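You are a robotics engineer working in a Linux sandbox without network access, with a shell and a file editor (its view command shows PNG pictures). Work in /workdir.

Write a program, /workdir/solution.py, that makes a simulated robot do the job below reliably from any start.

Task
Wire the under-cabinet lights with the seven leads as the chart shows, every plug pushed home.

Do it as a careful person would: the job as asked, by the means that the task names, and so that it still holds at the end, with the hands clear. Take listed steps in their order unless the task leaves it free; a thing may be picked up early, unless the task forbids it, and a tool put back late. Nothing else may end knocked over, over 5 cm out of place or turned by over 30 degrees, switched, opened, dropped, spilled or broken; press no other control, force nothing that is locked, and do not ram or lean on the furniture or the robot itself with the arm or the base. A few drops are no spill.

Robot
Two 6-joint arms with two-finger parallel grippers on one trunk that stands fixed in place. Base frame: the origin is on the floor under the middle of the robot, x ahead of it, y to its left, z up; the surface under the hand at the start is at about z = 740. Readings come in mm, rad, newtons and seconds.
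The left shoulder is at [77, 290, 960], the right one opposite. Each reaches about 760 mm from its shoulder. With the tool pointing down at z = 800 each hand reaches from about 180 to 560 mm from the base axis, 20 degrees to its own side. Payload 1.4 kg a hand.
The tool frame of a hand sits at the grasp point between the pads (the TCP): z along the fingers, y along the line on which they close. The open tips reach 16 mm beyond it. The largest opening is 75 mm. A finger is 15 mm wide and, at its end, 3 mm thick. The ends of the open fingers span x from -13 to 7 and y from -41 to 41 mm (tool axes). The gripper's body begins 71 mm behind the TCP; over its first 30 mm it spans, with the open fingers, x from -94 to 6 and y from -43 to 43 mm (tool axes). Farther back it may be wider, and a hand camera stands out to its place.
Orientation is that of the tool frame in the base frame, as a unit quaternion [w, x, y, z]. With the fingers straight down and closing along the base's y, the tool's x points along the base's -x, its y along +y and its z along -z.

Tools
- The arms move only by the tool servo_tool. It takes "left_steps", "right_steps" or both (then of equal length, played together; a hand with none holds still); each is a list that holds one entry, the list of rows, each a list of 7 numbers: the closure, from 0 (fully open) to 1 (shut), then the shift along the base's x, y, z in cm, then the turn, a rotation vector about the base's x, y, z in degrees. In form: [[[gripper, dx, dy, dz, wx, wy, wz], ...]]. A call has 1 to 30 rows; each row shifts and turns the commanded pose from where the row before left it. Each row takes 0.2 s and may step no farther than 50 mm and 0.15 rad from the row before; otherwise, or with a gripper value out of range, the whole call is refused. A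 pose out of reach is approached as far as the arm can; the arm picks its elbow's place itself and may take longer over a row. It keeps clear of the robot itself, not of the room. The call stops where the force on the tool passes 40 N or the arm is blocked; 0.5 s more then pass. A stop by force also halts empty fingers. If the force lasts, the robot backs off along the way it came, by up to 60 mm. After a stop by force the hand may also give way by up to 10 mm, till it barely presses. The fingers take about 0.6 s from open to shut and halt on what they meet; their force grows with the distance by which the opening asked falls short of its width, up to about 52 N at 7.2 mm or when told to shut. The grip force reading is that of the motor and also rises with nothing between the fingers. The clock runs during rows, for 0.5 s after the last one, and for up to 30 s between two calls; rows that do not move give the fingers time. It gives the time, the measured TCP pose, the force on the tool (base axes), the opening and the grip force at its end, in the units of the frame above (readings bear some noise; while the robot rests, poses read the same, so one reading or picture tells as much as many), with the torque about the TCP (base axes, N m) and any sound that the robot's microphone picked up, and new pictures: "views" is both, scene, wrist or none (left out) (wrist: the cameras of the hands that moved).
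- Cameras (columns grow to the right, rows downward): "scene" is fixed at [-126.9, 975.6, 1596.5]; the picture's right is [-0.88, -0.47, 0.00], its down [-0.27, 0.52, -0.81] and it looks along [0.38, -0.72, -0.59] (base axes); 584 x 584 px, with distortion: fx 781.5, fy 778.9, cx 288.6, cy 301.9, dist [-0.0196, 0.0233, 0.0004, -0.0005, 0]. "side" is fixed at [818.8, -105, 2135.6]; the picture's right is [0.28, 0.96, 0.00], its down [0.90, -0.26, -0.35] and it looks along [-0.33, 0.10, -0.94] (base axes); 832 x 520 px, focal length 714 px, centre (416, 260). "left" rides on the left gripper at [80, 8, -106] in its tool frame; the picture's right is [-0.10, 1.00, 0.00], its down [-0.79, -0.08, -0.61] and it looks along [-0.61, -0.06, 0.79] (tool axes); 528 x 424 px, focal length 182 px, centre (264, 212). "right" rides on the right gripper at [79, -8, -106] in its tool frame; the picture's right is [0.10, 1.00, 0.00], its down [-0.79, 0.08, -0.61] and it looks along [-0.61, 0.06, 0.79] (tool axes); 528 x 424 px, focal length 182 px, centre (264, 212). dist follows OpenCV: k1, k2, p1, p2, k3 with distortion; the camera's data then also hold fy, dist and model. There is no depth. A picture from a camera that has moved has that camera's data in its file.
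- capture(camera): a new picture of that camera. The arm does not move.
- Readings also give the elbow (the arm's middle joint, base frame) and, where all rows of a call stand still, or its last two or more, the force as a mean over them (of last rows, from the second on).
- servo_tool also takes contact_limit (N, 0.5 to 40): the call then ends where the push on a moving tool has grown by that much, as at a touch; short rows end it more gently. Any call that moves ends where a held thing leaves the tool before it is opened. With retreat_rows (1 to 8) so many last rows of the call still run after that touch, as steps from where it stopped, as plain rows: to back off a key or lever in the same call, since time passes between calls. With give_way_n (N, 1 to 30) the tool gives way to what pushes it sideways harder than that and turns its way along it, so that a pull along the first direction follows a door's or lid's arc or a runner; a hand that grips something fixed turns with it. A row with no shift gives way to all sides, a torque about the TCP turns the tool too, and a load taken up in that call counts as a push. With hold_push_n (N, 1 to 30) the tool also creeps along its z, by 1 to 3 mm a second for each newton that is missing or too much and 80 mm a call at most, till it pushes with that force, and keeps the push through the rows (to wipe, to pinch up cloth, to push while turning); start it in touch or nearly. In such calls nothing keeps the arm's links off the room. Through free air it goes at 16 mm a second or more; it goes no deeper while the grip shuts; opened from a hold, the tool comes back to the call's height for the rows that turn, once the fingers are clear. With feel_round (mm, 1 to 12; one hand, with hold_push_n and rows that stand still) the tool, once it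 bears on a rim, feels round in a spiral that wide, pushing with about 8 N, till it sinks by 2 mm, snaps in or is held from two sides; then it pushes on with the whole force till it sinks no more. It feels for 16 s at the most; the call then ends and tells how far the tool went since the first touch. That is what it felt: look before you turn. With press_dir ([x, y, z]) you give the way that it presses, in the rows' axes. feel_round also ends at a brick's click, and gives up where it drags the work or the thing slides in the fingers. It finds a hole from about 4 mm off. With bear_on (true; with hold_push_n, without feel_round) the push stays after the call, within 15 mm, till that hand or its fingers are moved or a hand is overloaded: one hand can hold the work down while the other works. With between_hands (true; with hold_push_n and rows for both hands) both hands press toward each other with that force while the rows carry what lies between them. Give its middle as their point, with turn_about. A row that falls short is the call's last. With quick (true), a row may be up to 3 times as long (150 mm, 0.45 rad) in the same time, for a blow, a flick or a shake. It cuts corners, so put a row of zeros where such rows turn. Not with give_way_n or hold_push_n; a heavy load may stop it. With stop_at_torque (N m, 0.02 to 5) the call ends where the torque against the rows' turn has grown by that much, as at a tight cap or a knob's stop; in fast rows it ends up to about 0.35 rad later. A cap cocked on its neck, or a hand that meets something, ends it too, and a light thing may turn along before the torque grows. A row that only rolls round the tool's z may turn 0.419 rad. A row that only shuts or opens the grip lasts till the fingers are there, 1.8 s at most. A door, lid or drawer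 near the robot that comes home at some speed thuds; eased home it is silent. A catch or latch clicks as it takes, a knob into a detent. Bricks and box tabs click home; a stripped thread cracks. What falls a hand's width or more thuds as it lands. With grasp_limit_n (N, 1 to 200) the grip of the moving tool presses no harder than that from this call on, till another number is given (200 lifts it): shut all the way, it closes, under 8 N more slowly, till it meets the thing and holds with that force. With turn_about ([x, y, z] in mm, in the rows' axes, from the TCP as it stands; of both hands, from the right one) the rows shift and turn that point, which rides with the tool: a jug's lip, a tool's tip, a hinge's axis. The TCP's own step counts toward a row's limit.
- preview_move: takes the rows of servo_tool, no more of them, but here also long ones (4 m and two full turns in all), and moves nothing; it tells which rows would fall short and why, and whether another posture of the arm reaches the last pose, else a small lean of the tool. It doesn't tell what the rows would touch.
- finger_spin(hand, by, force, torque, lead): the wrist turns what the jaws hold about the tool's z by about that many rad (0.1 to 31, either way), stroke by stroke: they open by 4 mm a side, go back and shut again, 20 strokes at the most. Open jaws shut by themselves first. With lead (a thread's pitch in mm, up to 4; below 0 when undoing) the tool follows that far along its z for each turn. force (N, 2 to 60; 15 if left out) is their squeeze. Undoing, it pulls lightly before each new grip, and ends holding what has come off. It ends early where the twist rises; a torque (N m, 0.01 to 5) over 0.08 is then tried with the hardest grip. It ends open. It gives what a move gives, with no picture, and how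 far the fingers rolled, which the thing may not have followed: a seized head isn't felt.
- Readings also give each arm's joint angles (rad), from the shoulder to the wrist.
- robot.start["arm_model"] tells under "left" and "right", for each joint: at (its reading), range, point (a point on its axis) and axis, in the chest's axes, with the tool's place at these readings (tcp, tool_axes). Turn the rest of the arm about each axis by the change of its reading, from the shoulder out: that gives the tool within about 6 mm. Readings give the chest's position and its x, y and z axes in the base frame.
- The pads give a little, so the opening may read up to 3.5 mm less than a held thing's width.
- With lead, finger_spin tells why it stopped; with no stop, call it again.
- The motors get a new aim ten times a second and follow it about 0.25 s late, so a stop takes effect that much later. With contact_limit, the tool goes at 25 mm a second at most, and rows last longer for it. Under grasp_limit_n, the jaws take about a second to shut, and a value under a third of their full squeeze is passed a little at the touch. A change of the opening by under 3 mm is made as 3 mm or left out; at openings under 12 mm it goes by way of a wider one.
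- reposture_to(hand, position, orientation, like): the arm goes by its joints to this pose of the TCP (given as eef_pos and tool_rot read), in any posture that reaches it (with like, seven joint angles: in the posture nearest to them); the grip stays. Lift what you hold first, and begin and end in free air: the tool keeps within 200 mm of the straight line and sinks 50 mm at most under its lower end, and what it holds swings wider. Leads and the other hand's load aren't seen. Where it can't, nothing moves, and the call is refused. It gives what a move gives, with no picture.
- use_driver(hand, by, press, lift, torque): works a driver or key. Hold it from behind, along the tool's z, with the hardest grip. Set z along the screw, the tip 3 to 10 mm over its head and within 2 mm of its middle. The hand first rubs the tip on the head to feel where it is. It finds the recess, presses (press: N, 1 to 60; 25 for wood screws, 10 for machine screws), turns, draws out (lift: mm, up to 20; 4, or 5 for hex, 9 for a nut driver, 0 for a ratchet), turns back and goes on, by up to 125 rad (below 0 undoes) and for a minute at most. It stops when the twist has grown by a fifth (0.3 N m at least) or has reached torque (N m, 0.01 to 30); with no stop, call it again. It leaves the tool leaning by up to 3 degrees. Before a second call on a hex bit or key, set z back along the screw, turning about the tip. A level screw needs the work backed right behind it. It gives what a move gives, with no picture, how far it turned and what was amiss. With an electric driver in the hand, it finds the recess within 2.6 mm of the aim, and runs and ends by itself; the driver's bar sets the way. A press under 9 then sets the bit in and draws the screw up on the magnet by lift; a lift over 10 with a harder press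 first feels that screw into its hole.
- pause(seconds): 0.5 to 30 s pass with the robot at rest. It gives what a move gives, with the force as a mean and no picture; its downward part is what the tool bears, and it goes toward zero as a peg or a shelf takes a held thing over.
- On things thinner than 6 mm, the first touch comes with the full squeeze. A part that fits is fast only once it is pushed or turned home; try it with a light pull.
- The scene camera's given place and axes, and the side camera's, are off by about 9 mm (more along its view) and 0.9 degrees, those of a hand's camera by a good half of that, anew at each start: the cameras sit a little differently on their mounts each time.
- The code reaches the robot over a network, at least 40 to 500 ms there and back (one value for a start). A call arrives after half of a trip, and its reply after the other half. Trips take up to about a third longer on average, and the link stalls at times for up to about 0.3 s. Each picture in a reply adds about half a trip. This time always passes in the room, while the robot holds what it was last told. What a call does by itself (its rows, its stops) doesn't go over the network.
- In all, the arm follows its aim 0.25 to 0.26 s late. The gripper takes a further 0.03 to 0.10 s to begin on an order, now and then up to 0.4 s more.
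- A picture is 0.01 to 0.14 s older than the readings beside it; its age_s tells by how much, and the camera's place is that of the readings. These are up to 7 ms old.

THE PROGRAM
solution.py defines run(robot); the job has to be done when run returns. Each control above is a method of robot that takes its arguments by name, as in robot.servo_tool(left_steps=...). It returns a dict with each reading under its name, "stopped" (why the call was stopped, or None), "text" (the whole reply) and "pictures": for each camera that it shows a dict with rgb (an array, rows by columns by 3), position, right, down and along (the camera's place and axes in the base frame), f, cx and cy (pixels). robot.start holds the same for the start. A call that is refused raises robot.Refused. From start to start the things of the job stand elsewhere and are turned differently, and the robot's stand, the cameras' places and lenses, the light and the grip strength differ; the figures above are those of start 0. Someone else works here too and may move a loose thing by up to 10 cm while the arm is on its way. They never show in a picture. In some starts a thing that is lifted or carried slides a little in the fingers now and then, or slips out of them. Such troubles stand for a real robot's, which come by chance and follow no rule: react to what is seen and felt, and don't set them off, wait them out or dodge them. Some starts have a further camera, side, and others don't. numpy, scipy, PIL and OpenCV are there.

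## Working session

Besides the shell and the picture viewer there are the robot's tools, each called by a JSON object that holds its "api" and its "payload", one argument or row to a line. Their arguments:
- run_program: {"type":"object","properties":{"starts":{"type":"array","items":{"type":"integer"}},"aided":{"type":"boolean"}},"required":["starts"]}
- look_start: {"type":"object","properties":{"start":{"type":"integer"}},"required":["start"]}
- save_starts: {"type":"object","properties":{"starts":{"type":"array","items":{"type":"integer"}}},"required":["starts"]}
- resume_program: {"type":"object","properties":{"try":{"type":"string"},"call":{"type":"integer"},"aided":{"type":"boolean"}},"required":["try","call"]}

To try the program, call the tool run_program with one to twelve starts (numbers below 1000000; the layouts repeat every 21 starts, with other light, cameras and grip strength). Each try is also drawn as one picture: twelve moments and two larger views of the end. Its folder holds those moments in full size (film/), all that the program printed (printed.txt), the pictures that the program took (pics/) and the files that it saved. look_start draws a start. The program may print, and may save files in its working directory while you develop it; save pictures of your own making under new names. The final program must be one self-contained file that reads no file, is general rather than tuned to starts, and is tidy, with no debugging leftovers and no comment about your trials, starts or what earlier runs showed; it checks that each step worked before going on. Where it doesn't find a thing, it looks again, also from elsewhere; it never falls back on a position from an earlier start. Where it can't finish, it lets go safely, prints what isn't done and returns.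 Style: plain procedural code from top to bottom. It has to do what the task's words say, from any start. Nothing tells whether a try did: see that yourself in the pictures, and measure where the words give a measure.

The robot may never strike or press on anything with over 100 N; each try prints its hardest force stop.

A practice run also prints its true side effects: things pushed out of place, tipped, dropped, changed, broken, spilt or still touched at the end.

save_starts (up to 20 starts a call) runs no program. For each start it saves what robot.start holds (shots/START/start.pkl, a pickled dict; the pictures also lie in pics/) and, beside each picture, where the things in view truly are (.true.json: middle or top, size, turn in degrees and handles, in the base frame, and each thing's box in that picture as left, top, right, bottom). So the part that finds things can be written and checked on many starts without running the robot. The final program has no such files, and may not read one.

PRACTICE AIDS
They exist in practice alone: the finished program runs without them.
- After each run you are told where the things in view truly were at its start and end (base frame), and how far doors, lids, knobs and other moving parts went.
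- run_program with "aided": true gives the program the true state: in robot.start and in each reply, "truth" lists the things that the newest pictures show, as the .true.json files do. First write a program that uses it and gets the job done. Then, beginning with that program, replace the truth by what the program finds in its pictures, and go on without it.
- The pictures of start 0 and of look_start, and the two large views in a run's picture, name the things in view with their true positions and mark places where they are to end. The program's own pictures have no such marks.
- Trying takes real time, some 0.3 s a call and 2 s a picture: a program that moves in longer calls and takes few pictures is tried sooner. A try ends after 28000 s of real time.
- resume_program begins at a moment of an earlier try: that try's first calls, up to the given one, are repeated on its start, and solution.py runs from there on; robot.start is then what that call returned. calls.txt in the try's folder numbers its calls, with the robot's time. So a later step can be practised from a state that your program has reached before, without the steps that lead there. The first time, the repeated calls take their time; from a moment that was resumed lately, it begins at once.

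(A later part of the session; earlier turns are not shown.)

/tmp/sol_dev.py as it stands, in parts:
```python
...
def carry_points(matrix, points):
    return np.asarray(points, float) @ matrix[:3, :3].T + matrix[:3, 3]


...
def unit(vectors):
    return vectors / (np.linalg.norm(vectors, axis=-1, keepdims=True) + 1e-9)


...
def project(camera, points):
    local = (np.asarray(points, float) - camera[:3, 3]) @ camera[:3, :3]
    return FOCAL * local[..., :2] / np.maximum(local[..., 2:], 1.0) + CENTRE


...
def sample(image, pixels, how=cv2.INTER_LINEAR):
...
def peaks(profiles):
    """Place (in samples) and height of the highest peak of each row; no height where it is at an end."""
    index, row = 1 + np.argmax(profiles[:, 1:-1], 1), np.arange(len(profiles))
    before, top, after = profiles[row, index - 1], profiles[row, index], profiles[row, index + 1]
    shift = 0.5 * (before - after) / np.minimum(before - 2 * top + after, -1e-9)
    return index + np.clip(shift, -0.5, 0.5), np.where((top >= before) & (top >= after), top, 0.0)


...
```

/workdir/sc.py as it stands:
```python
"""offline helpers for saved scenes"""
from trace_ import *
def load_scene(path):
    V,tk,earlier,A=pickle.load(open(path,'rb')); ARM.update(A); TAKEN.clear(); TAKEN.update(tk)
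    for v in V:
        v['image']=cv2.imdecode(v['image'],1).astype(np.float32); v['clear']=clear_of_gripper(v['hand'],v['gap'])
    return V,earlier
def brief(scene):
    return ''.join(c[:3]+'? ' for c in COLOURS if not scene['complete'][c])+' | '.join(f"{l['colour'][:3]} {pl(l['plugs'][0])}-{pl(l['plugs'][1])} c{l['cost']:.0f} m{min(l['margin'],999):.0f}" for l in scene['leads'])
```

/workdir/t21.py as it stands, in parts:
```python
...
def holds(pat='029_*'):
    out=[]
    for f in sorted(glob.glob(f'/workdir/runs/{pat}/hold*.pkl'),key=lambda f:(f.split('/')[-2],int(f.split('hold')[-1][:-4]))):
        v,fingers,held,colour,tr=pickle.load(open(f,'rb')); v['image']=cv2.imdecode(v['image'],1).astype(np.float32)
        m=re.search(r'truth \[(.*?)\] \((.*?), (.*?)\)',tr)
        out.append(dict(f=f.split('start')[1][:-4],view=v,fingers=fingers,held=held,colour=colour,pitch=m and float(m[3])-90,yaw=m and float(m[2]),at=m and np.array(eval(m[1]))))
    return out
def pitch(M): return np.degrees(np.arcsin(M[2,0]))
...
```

View /workdir/v/a.png

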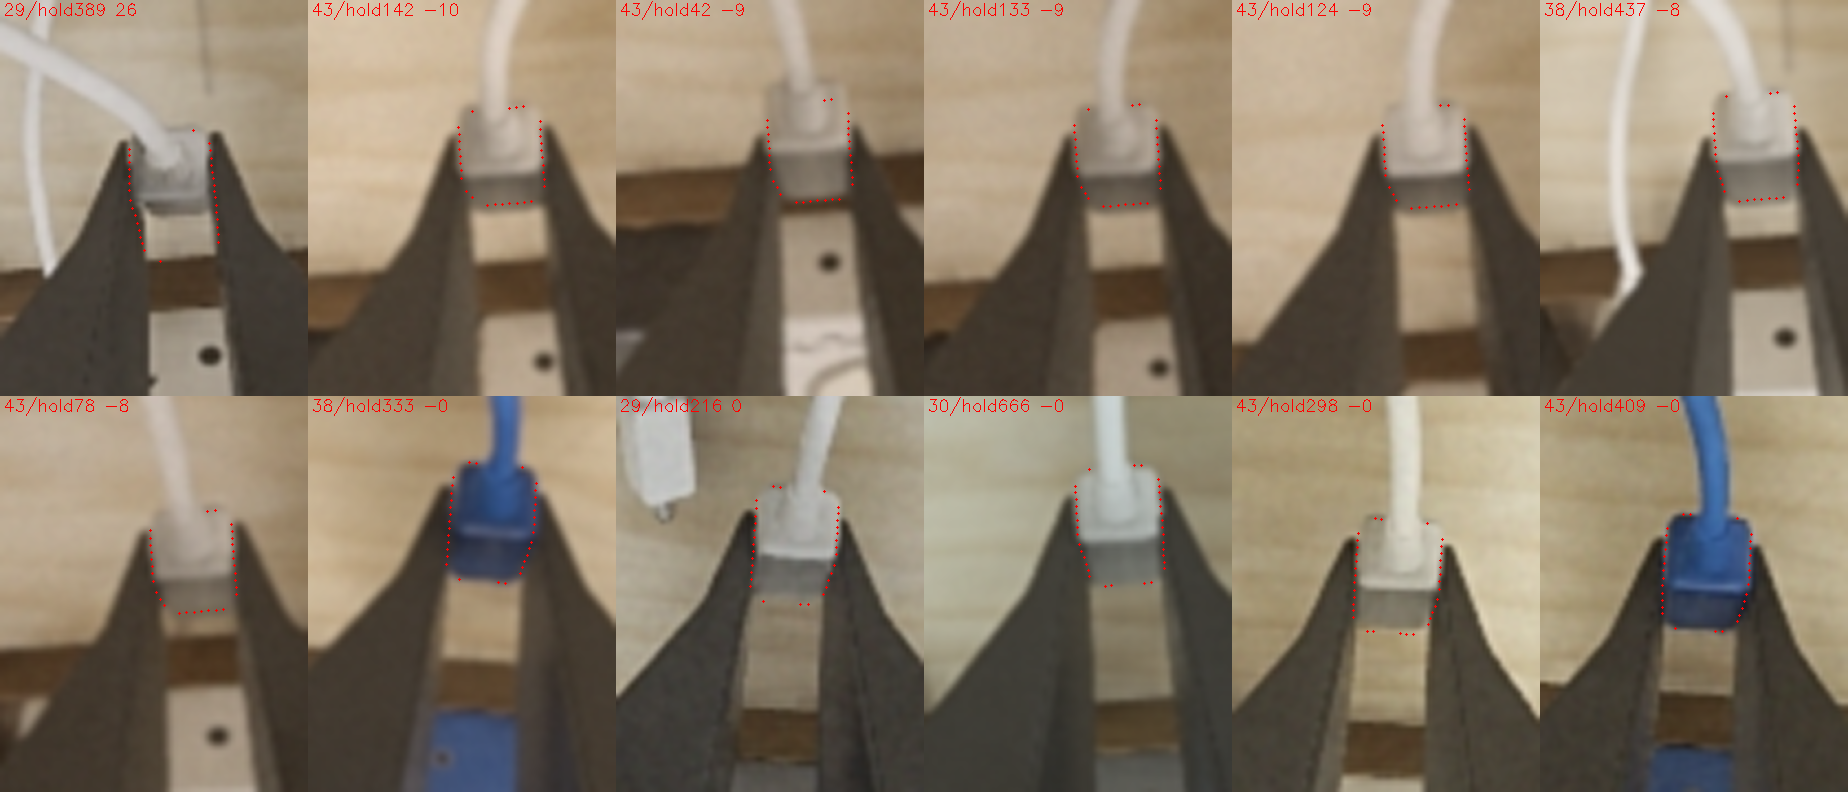

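```bash
cd /workdir && cat > t22.py <<'E'
from t21 import *
def edges(view,plug):
    cam=view['camera']; out=[]; prof=[]
    for x,off in ((-10,(-1.0,0,1.7)),(10,(0.6,0,1.9))):
        pts=carry_points(plug,np.array([(x,y,5) for y in (-4,-3,-2,2,3,4)])+off); px=project(cam,pts)
        n=unit((px[-1]-px[0])@[[0,1],[-1,0]]); n*=np.sign(n[1])
        steps=np.arange(-10,10.01,.5); c=sample(view['image'],px[:,None]+steps[:,None]*n,cv2.INTER_CUBIC).mean(0)
        g=np.log(c[2:]+10)-np.log(c[:-2]+10); prof.append(g)
    return prof
H=holds(); rows=[]
for h in H:
    p=edges(h['view'],h['fingers']@h['held']); h['p']=p
    a=-p[0].mean(1); b=np.linalg.norm(p[1],axis=1)/1.73; w=np.abs(np.arange(39)-19)<=8
    ia,ha=peaks((a*w)[None]); ib,hb=peaks((p[1].mean(1)*w)[None])
    h['m']=((ia[0]-19)/2,(ib[0]-19)/2,ha[0],hb[0])
for c in COLOURS:
    G=[h for h in H if h['colour']==c and h['pitch'] is not None and abs(pitch(h['fingers']@h['held'])-h['pitch'])<1.6] or [h for h in H if h['colour']==c]
    M=np.array([h['m'] for h in G]); print(c,len(G),'median',np.median(M,0),'mad',1.48*np.median(np.abs(M-np.median(M,0)),0),'len',np.median(M[:,1]-M[:,0]),np.std(M[:,1]-M[:,0]),'min h',M[:,2:].min(0))
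    print('  ',' '.join(f"{h['f'][:2]}:{h['m'][0]:.1f},{h['m'][1]:.1f}" for h in G))
print([(h['f'],round(pitch(h['fingers']@h['held'])-h['pitch']),r1(h['m'][1]-h['m'][0])) for h in H if h['pitch'] is not None and abs(pitch(h['fingers']@h['held'])-h['pitch'])>=1.6])
E
python t22.py
```

```text
white 47 median [-0.59 -0.44  0.27  0.15] mad [0.56 0.64 0.06 0.11] len 0.08721600472927094 0.8876532040300323 min h [0.15 0.03]
   27:-0.9,-0.3 27:-0.6,0.1 27:-0.4,-0.0 27:-2.2,0.7 27:-0.6,-1.1 27:-1.0,-1.4 27:-0.6,-1.1 27:-0.6,-1.2 29:-0.0,0.4 29:-0.0,0.0 29:-2.1,-1.5 29:-1.3,-0.7 29:-0.4,-1.5 29:-0.4,-0.2 29:-1.1,-1.0 29:-0.3,-0.3 30:-1.2,-1.1 30:-1.1,-1.1 30:-0.9,-1.3 30:-0.5,-2.6 30:-0.8,-0.4 30:-0.9,-0.8 30:-1.0,-0.4 30:-0.5,-0.4 30:0.1,-0.4 30:-1.2,-1.2 38:-0.2,-0.5 38:-0.3,-0.1 38:-0.1,-0.1 38:0.1,-0.0 38:0.3,3.8 38:-1.9,-0.7 43:-0.4,-0.6 43:-0.6,-0.1 43:-0.4,-0.7 43:-0.9,-1.0 43:-1.2,-0.9 43:-1.2,-0.7 43:-0.8,-0.4 43:0.0,2.0 43:0.5,-0.4 43:-0.3,-0.6 46:-0.6,-0.4 46:-0.5,0.1 46:-1.0,0.1 46:-0.0,-0.2 46:-1.0,-1.1
blue 12 median [-0.07  0.22  0.39  0.38] mad [0.81 0.34 0.09 0.09] len 0.3601093543693423 0.4345361138978453 min h [0.1  0.21]
   27:-0.7,0.0 27:-0.5,0.1 29:-1.3,-0.4 29:-0.9,-0.5 30:0.5,0.2 30:2.8,2.0 38:0.5,0.5 38:0.7,0.8 43:-0.3,0.2 43:0.4,0.5 46:-0.5,0.1 46:0.2,0.4
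black 12 median [-0.28  0.05  0.33  0.34] mad [1.62 1.34 0.07 0.18] len 0.2041505037341267 1.1593790117254374 min h [0.14 0.07]
   29:-1.6,-0.9 29:3.8,2.2 29:3.8,2.2 29:3.8,1.9 30:-1.0,-0.8 30:0.1,0.3 38:-0.5,0.1 38:-0.1,2.2 38:0.9,-0.0 38:-2.6,-2.2 43:-0.5,-0.4 43:-1.2,-0.7
[('27/hold182', 5, -2.1), ('27/hold377', -5, 2.2), ('27/hold385', -7, 3.5), ('27/hold434', -7, 1.4), ('29/hold381', 4, -1.8), ('29/hold389', 8, -2.2), ('30/hold511', -3, 1.7), ('30/hold519', -4, 1.8), ('30/hold585', -5, 2.3), ('30/hold593', -5, 2.7), ('30/hold633', -4, 2.1), ('30/hold700', -7, 3.6), ('38/hold211', -4, 1.4), ('38/hold219', -10, 4.4), ('38/hold255', -3, 1.4), ('38/hold413', -3, 1.6), ('38/hold437', -8, 2.4), ('43/hold42', -9, -1.4), ('43/hold133', -8, 3.6), ('43/hold142', -9, 4.2), ('43/hold497', -4, 1.7), ('46/hold157', -2, 1.0)]
```

```bash
cd /workdir; ls; wc -l src/*
```

```text
__pycache__
bfit.pkl
bfit.py
bfit2.pkl
bias.py
build.py
dev.py
ed.py
exp.py
exp2.py
fn.sh
kfit.py
kfit2.py
kin.py
lg.sh
lib0.py
mont.py
pfit.py
pics
ps.py
runs
sc.py
sfm.py
shots
sm.py
solution.py
src
src_023
start0
stub.py
t1.py
t10.py
t11.py
t12.py
t13.py
t14.py
t15.py
t16.py
t17.py
t18.py
t19.py
t2.py
t20.py
t21.py
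t22.py
t3.py
t4.py
t5.py
t6.py
t7.py
t8.py
t9.py
trace_.py
v
  244 src/a_core.py
  266 src/b_batten.py
  141 src/c_motion.py
  358 src/d_leads.py
  274 src/e_handling.py
  364 src/f_plan.py
 1647 total
```

```bash
cd /workdir; cat src/a_core.py src/c_motion.py
```

```text
"""Wires the under-cabinet lights as the chart shows.

All places are in the batten's frame, in mm: x = 0 on the faces that bear the sockets,
y = 0 at the middle of the hub, z = 0 on the table. Poses are 4 x 4 matrices.
"""
from collections import Counter

import cv2
import numpy as np
from scipy.spatial.transform import Rotation

HANDS = ("left", "right")
SIDE = {"left": 1.0, "right": -1.0}
ARM = {}

# The units on the batten: middle (y), half width, colour.
UNITS = [(354.9, 38.3, "light"), (258.0, 38.3, "light"), (152.1, 53.7, "driver"), (0.0, 83.0, "hub"),
         (-147.0, 33.4, "switch"), (-251.0, 38.3, "light"), (-347.8, 38.3, "light"), (-444.6, 38.3, "light")]
SOCKETS = {"1 IN": 374.9, "1 OUT": 334.9, "2 IN": 278.0, "2 OUT": 238.0, "driver DC": 152.1,
           "hub A": 60.0, "hub DC": 20.0, "hub SWITCH": -20.0, "hub B": -60.0, "touch switch": -147.0,
           "3 IN": -231.0, "3 OUT": -271.0, "4 IN": -327.8, "4 OUT": -367.8, "5 IN": -424.6, "5 OUT": -464.6}
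SOCKET_Z = 41.0
# The chart: a lead's colour, its socket on the left and its socket on the right.
JOINS = [("white", "1 IN", "2 OUT"), ("white", "2 IN", "hub A"), ("black", "driver DC", "hub DC"),
         ("blue", "hub SWITCH", "touch switch"), ("white", "hub B", "3 IN"), ("white", "3 OUT", "4 IN"),
         ("white", "4 OUT", "5 IN")]
TINT = {"light": (200, 198, 192), "hub": (135, 137, 140), "driver": (58, 56, 54), "switch": (50, 100, 175),
        "batten": (115, 85, 55), "table": (205, 190, 160), "label": (230, 230, 230),
        "steel": (160, 158, 150), "lens": (225, 222, 200)}
FOCAL = 181.8
CENTRE = np.array([263.5, 211.5])
CORNER = np.array([527, 423])
FINGER_END = 2.5


# ---------------------------------------------------------------- poses

def pose(place=(0, 0, 0), axes=None):
    matrix = np.eye(4)
    matrix[:3, 3] = place
    if axes is not None:
        matrix[:3, :3] = axes
    return matrix


def spin(vector):
    return cv2.Rodrigues(np.asarray(vector, float))[0]


def spin_of(axes):
    return Rotation.from_matrix(axes).as_rotvec()


def heading_axes(yaw, pitch=0.0, roll=0.0):
    """Axes whose x is turned by yaw and raised by pitch (degrees)."""
    return Rotation.from_euler("ZYX", [yaw, -pitch, roll], degrees=True).as_matrix()


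def hand_pose(place, yaw, tilt):
    """Fingertips at this place, pointing down and leaning forward by tilt."""
    return pose(place, heading_axes(yaw, tilt) @ np.diag([-1.0, 1.0, -1.0]))


def inverse(matrix):
    return pose(-matrix[:3, 3] @ matrix[:3, :3], matrix[:3, :3].T)


def carry_points(matrix, points):
    return np.asarray(points, float) @ matrix[:3, :3].T + matrix[:3, 3]


def nudged(matrix, step):
    """The pose shifted by step[:3] and turned by step[3:] about its own origin."""
    return pose(matrix[:3, 3] + step[:3], spin(step[3:]) @ matrix[:3, :3])


def offset(target, matrix):
    """The step that nudges a pose on to the target."""
    return np.r_[target[:3, 3] - matrix[:3, 3], spin_of(target[:3, :3] @ matrix[:3, :3].T)]


def yaw_of(vector):
    return np.degrees(np.arctan2(vector[1], vector[0]))


def wrap(degrees):
    return (degrees + 180.0) % 360.0 - 180.0


def unit(vectors):
    return vectors / (np.linalg.norm(vectors, axis=-1, keepdims=True) + 1e-9)


def cross_matrix(v):
    return np.array([[0, -v[2], v[1]], [v[2], 0, -v[0]], [-v[1], v[0], 0]])


# ---------------------------------------------------------------- the arms

JOINTS = [0, 1, 3, 4, 5, 6]
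# What sets a true camera pose apart from the read one: the place of the arm's base (6), the camera's
# seat (6), the joints' zeros (6), their sag under load (4) and the play of the first joint (1).
ERROR_MEAN = np.r_[-510, 0, -742, 0, -0.015, 0, np.zeros(12), np.radians([0.05, 0.03, 0.33, 0.85, -0.1])]
ERROR_SPREAD = np.r_[200, 200, 10, 0.008, 0.012, 0.02, [5] * 3, [0.007] * 3,
                     np.radians([0.7, 0.7, 0.7, 2, 2, 4]), np.radians([0.04, 0.06, 0.15, 0.4, 0.05])]
UNMODELLED = np.diag([0.7 ** 2] * 3 + [0.0025 ** 2] * 3)


def chain(hand, angles):
    """Joint axes, points on them and the tool's pose in the base frame."""
    model = ARM[hand]["model"]
    frame, axes, points = pose(ARM[hand]["chest"]), [], []
    for joint, angle in zip(JOINTS, angles):
        axis, point = unit(np.array(model["axis"][joint])), np.array(model["point"][joint])
        axes.append(frame[:3, :3] @ axis)
        points.append(carry_points(frame, point))
        turn = spin(axis * (angle - model["at"][joint]))
        frame = frame @ pose(point - turn @ point, turn)
    tool = pose(model["tcp"], Rotation.from_matrix(np.transpose(model["tool_axes"])).as_matrix())
    return np.array(axes), np.array(points), frame @ tool


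def joints_for(hand, tool, angles=None):
    """Joint angles that come nearest to a pose in the base frame, and whether they reach it with some room to spare."""
    limits = np.array(ARM[hand]["model"]["range"])[JOINTS]
    low, high = limits[:, 0] + 0.04, limits[:, 1] - 0.04
    low[2] = 0.55
    if angles is None:
        angles = [-SIDE[hand] * np.arctan2(tool[1, 3] - 300 * SIDE[hand], tool[0, 3] - 60), 0.6, 1.6, 0.6, 1.57, 0]
    angles = np.array(angles, float)
    scale = np.array([1, 1, 1, 70, 70, 70.0])
    for _ in range(25):
        axes, points, now = chain(hand, angles)
        miss = offset(tool, now) * scale
        slope = np.c_[np.cross(axes, now[:3, 3] - points), axes].T * scale[:, None]
        pull = slope.T @ miss
        slope[:, ((angles <= low) & (pull < 0)) | ((angles >= high) & (pull > 0))] = 0
        step = np.linalg.solve(slope.T @ slope + 4 * np.eye(6), slope.T @ miss)
        angles = np.clip(angles + step / max(1.0, 2 * np.abs(step).max()), low, high)
        if np.abs(step).max() < 3e-4:
            break
    return angles, np.linalg.norm(miss) < 0.3


def posture(hand, angles, tool, swing):
    """All that the error model needs to know of a posture."""
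    axes, points, _ = chain(hand, angles)
    masses = [(1, 0.9, (points[1] + points[2]) / 2), (2, 1.0, (points[2] + points[3]) / 2),
              (3, 0.45, (points[3] + points[4]) / 2), (4, 0.4, points[5]), (5, 0.6, points[5] + 50 * tool[:3, 2])]
    bend = np.c_[np.eye(6), np.zeros((6, 5))]
    for joint in range(1, 5):
        lever = sum(mass * (place - points[joint]) for link, mass, place in masses if link >= joint) / 1000
        bend[joint, 5 + joint] = 9.81 * (axes[joint][1] * lever[0] - axes[joint][0] * lever[1])
    bend[0, 10] = swing
    return {"axes": axes, "points": points, "bend": bend, "tool": tool}


def true_camera(hand, state):
    """The camera's pose in the batten's frame, and its slope with respect to the arm's errors."""
    errors = ARM[hand]["errors"]
    base = nudged(np.eye(4), errors[:6])
    frame = base
    for axis, point, angle in zip(state["axes"], state["points"], state["bend"] @ errors[12:]):
        turn = spin(axis * angle)
        frame = frame @ pose(point - turn @ point, turn)
    camera = frame @ state["tool"] @ ARM[hand]["mount"] @ nudged(np.eye(4), errors[6:12])
    axes, points = state["axes"] @ base[:3, :3].T, carry_points(base, state["points"])
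    slope = np.zeros((6, len(errors)))
    slope[:, :6] = np.eye(6)
    slope[:3, 3:6] = -cross_matrix(camera[:3, 3] - base[:3, 3])
    slope[:3, 6:9] = slope[3:, 9:12] = camera[:3, :3]
    slope[:, 12:] = np.c_[np.cross(axes, camera[:3, 3] - points), axes].T @ state["bend"]
    return camera, slope


def calibrate(hand):
    """Fits the arm's errors to the sightings of the batten so far; those that fit badly count less."""
    arm = ARM[hand]
    for _ in range(2 if len(arm["sightings"]) > 6 else 4):
        weight = np.diag(ERROR_SPREAD ** -2.0)
        pull = weight @ (ERROR_MEAN - arm["errors"])
        for state, seen, spread in arm["sightings"][:12] + arm["sightings"][12:][-50:]:
            camera, slope = true_camera(hand, state)
            miss, trust = offset(seen, camera), np.linalg.inv(spread + UNMODELLED)
            if len(arm["sightings"]) > 4:
                trust = trust / (1 + miss @ trust @ miss / 40)
            weight += slope.T @ trust @ slope
            pull += slope.T @ trust @ miss
        arm["doubt"] = np.linalg.inv(weight)
        arm["errors"] = arm["errors"] + arm["doubt"] @ pull


def camera_at(hand, state):
    """The modelled camera pose, set right by the latest sighting if that was near by."""
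    camera = true_camera(hand, state)[0]
    near, rest = ARM[hand]["rest"]
    apart = offset(camera, near) / [90, 90, 90, 0.4, 0.4, 0.4]
    return camera @ nudged(np.eye(4), rest * np.exp(-apart @ apart))


def tips(hand):
    """Where the fingertips truly are."""
    return camera_at(hand, ARM[hand]["state"]) @ ARM[hand]["tips"]


def reading_for(hand, target):
    """The tool pose that is read when the fingertips are at the target, its joint angles, and if it's in reach.
    If it isn't, they are those of the nearest pose that is."""
    arm = ARM[hand]
    base = nudged(np.eye(4), arm["errors"][:6])
    tool, angles = inverse(base) @ target @ inverse(arm["mount"] @ arm["tips"]), None
    for _ in range(3):
        angles, within = joints_for(hand, tool, angles)
        swing = np.sign(angles[0] - arm["angles"][0]) if abs(angles[0] - arm["angles"][0]) > 0.006 else arm["swing"]
        tool = tool @ inverse(camera_at(hand, posture(hand, angles, tool, swing)) @ arm["tips"]) @ target
    return tool if within else chain(hand, angles)[2], angles, within


def take_readings(reply):
    for hand in HANDS:
        arm = ARM[hand]
        w, x, y, z = reply[hand + "_tool_rot"]
        arm["tool"] = pose(reply[hand + "_eef_pos"], Rotation.from_quat([x, y, z, w]).as_matrix())
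        angles = np.array(reply[hand + "_joint angles"])[JOINTS]
        if abs(angles[0] - arm.get("angles", angles)[0]) > 0.005:
            arm["swing"] = np.sign(angles[0] - arm["angles"][0])
        arm["angles"] = angles
        arm["state"] = posture(hand, angles, arm["tool"], arm["swing"])
        arm["gap"] = reply[hand + "_finger_gap"]
        arm["force"] = np.array(reply[hand + "_contact_force"])


def set_up_arms(start):
    for hand in HANDS:
        ARM[hand] = {"model": start["arm_model"][hand], "chest": np.array(start["chest position"]), "swing": 0.0,
                     "errors": ERROR_MEAN.copy(), "doubt": np.diag(ERROR_SPREAD ** 2), "sightings": [],
                     "rest": (np.eye(4), np.zeros(6)), "closure": 0.0, "held": None, "snapped": False}
    take_readings(start)
    for hand in HANDS:
        arm, picture = ARM[hand], start["pictures"][hand]
        axes = Rotation.from_matrix(np.transpose([picture["right"], picture["down"], picture["along"]])).as_matrix()
        arm["mount"] = inverse(arm["tool"]) @ pose(picture["position"], axes)
        arm["tips"] = inverse(arm["mount"]) @ pose([7.4, 0, 13.5])
        arm["aim"] = arm["tool"]


# ---------------------------------------------------------------- moving and looking

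CLEAR_HEIGHT = 75.0
MOST_LAG = 24.0


def play(robot, paths, pace=40.0, rest=0, pictures=False, **options):
    """Runs the hands along their lists of base-frame poses, all in one call if it holds them."""
    rows = {}
    for hand, path in paths.items():
        arm, rows[hand] = ARM[hand], []
        for aim in path:
            step = offset(aim, arm["aim"])
            count = int(np.ceil(max(np.linalg.norm(step[:3]) / pace, np.linalg.norm(step[3:]) / 0.13, 0.1)))
            rows[hand] += [[arm["closure"], *step[:3] / count / 10, *np.degrees(step[3:]) / count]] * count
            arm["aim"] = aim
    length = max(map(len, rows.values())) + rest
    for hand in rows:
        rows[hand] += [[ARM[hand]["closure"], 0, 0, 0, 0, 0, 0]] * (length - len(rows[hand]))
    for first in range(0, length, 30):
        steps = {hand + "_steps": [np.array(rows[hand][first:first + 30], float).tolist()] for hand in rows}
        if pictures and first + 30 >= length:
            steps["views"] = "wrist"
        reply = robot.servo_tool(**steps, **options)
        take_readings(reply)
        for hand in rows:
            ARM[hand]["snapped"] |= "snap" in reply["text"].partition("heard")[2]
        reply = dict(reply, stopped=reply["stopped"] or "out of reach" in reply["text"])
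        if reply["stopped"]:
            for hand in rows:
                ARM[hand]["aim"] = ARM[hand]["tool"]
            break
    lag = max(np.linalg.norm(offset(ARM[hand]["aim"], ARM[hand]["tool"])[:3]) for hand in rows)
    return dict(reply, arrived=not reply["stopped"] and lag < MOST_LAG)


def move(robot, hand, *targets, **options):
    """Moves the fingertips through these poses."""
    return play(robot, {hand: [reading_for(hand, target)[0] for target in targets]}, **options)


def settle(robot, hand, target, within, tries=2):
    """Steers out what the joints' friction leaves of a move; gives the distance that remains."""
    arm = ARM[hand]
    for _ in range(tries):
        miss = offset(reading_for(hand, target)[0], arm["tool"])
        if np.linalg.norm(miss[:3]) < within and np.linalg.norm(miss[3:]) < 0.012:
            break
        if not play(robot, {hand: [nudged(arm["aim"], miss)]})["arrived"]:
            break
    return np.linalg.norm(offset(target, tips(hand))[:3])


def creep(robot, hand, targets, **options):
    """Goes on through poses that lie in a line, a call each. While no joint turns back, friction holds
    the hand behind its aim by much the same amount, which is learned on the way and added.
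    Gives up where something else holds the hand back."""
    arm, lags = ARM[hand], []
    for target in targets:
        lags.append(offset(arm["aim"], arm["tool"]))
        if np.linalg.norm((lags[-1] - lags[0])[:3]) > 7:
            return False
        if play(robot, {hand: [nudged(reading_for(hand, target)[0], np.mean(lags[-3:], 0))]}, **options)["stopped"]:
            return False
    return True


def set_gap(hand, gap):
    ARM[hand]["closure"] = float(np.clip(1 - gap / 75.0, 0, 1))


def view_from(robot, hand, reply=None):
    if reply is None or reply["stopped"] or hand not in (reply.get("pictures") or {}):
        play(robot, {hand: [ARM[hand]["aim"]]})
        reply = robot.capture(camera=hand)
    return new_view(hand, reply["pictures"][hand])


def look(robot, hand, reply, held=None):
    """The reply's view from this hand; it is taken again if the batten in it isn't where it should be.
    What a held plug covers is left out."""
    for source in (reply, None):
        view = view_from(robot, hand, source)
        if held is not None:
            corners = project(inverse(ARM[hand]["tips"]), carry_points(held, CORE * [1.4, 1.7, 1.7]))
            cv2.fillConvexPoly(view["clear"], cv2.convexHull(np.rint(corners).astype(np.int32)), 0)
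        place_view(view)
        if not view["doubtful"]:
            break
    return view


def from_base(hand, place):
    return carry_points(nudged(np.eye(4), ARM[hand]["errors"][:6]), place)


def shifted(matrix, x=0.0, y=0.0, z=0.0):
    return pose([x, y, z]) @ matrix


def yaw_and_tilt(hand, target):
    """The yaw of a fingertip pose, counted without a jump within the wrist's range, and its tilt."""
    straight = yaw_of(target[:3, 3] - from_base(hand, [60, 300 * SIDE[hand], 0]))
    yaw = straight + wrap(yaw_of(target[:3, 1]) - 90 - straight)
    return yaw, np.degrees(np.arctan2(target[:3, 2] @ heading_axes(yaw)[:, 0], -target[2, 2]))


def route(hand, target, height=CLEAR_HEIGHT):
    """Fingertip poses that lead up, across and down to the target."""
    now = tips(hand)
    first, last = (np.r_[matrix[:3, 3], yaw_and_tilt(hand, matrix)] for matrix in (now, target))
    if np.linalg.norm((last - first)[[0, 1, 3]]) < 25:
        return [target]
    first[2], last[2] = max(first[2], height), max(last[2], height)
    count = int(np.ceil(max(np.linalg.norm((last - first)[:3]) / 160, abs(last[3] - first[3]) / 45)))
    path = [hand_pose(stage[:3], *stage[3:]) for stage in np.linspace(first, last, count + 1)]
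    return path[int(now[2, 3] > height - 10):len(path) - int(target[2, 3] >= height)] + [target]


def travel(robot, targets, height=CLEAR_HEIGHT, **options):
    """Takes each of these hands to its target, over what lies on the table."""
    return play(robot, {hand: [reading_for(hand, stage)[0] for stage in route(hand, target, height)]
                        for hand, target in targets.items()}, **options)


def parking(hand):
    return hand_pose([*from_base(hand, [330, 430 * SIDE[hand], 0])[:2], 150], 0, 0)


def reachable(hand, target):
    """Whether the hand gets to this pose and to just above it, clear of the batten."""
    if np.linalg.norm(target[:2, 3] - from_base(hand, [60, 300 * SIDE[hand], 0])[:2]) > 650:
        return False
    camera = (target @ inverse(ARM[hand]["tips"]))[:3, 3]
    gripper = carry_points(target, [(x, y * side, z) for side in (1, -1) for x, y, z in
                                    [(0, 16, 0), (-22, 22, -22), (0, 22, -22), (-100, 45, -80), (0, 45, -80)]])
    if (camera[0] > -70 and camera[2] < 95) or camera[2] < 42 or np.any((gripper[:, 0] > -3) & (gripper[:, 2] < 64)):
        return False
    return reading_for(hand, target)[2] and reading_for(hand, shifted(target, z=35))[2]
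```

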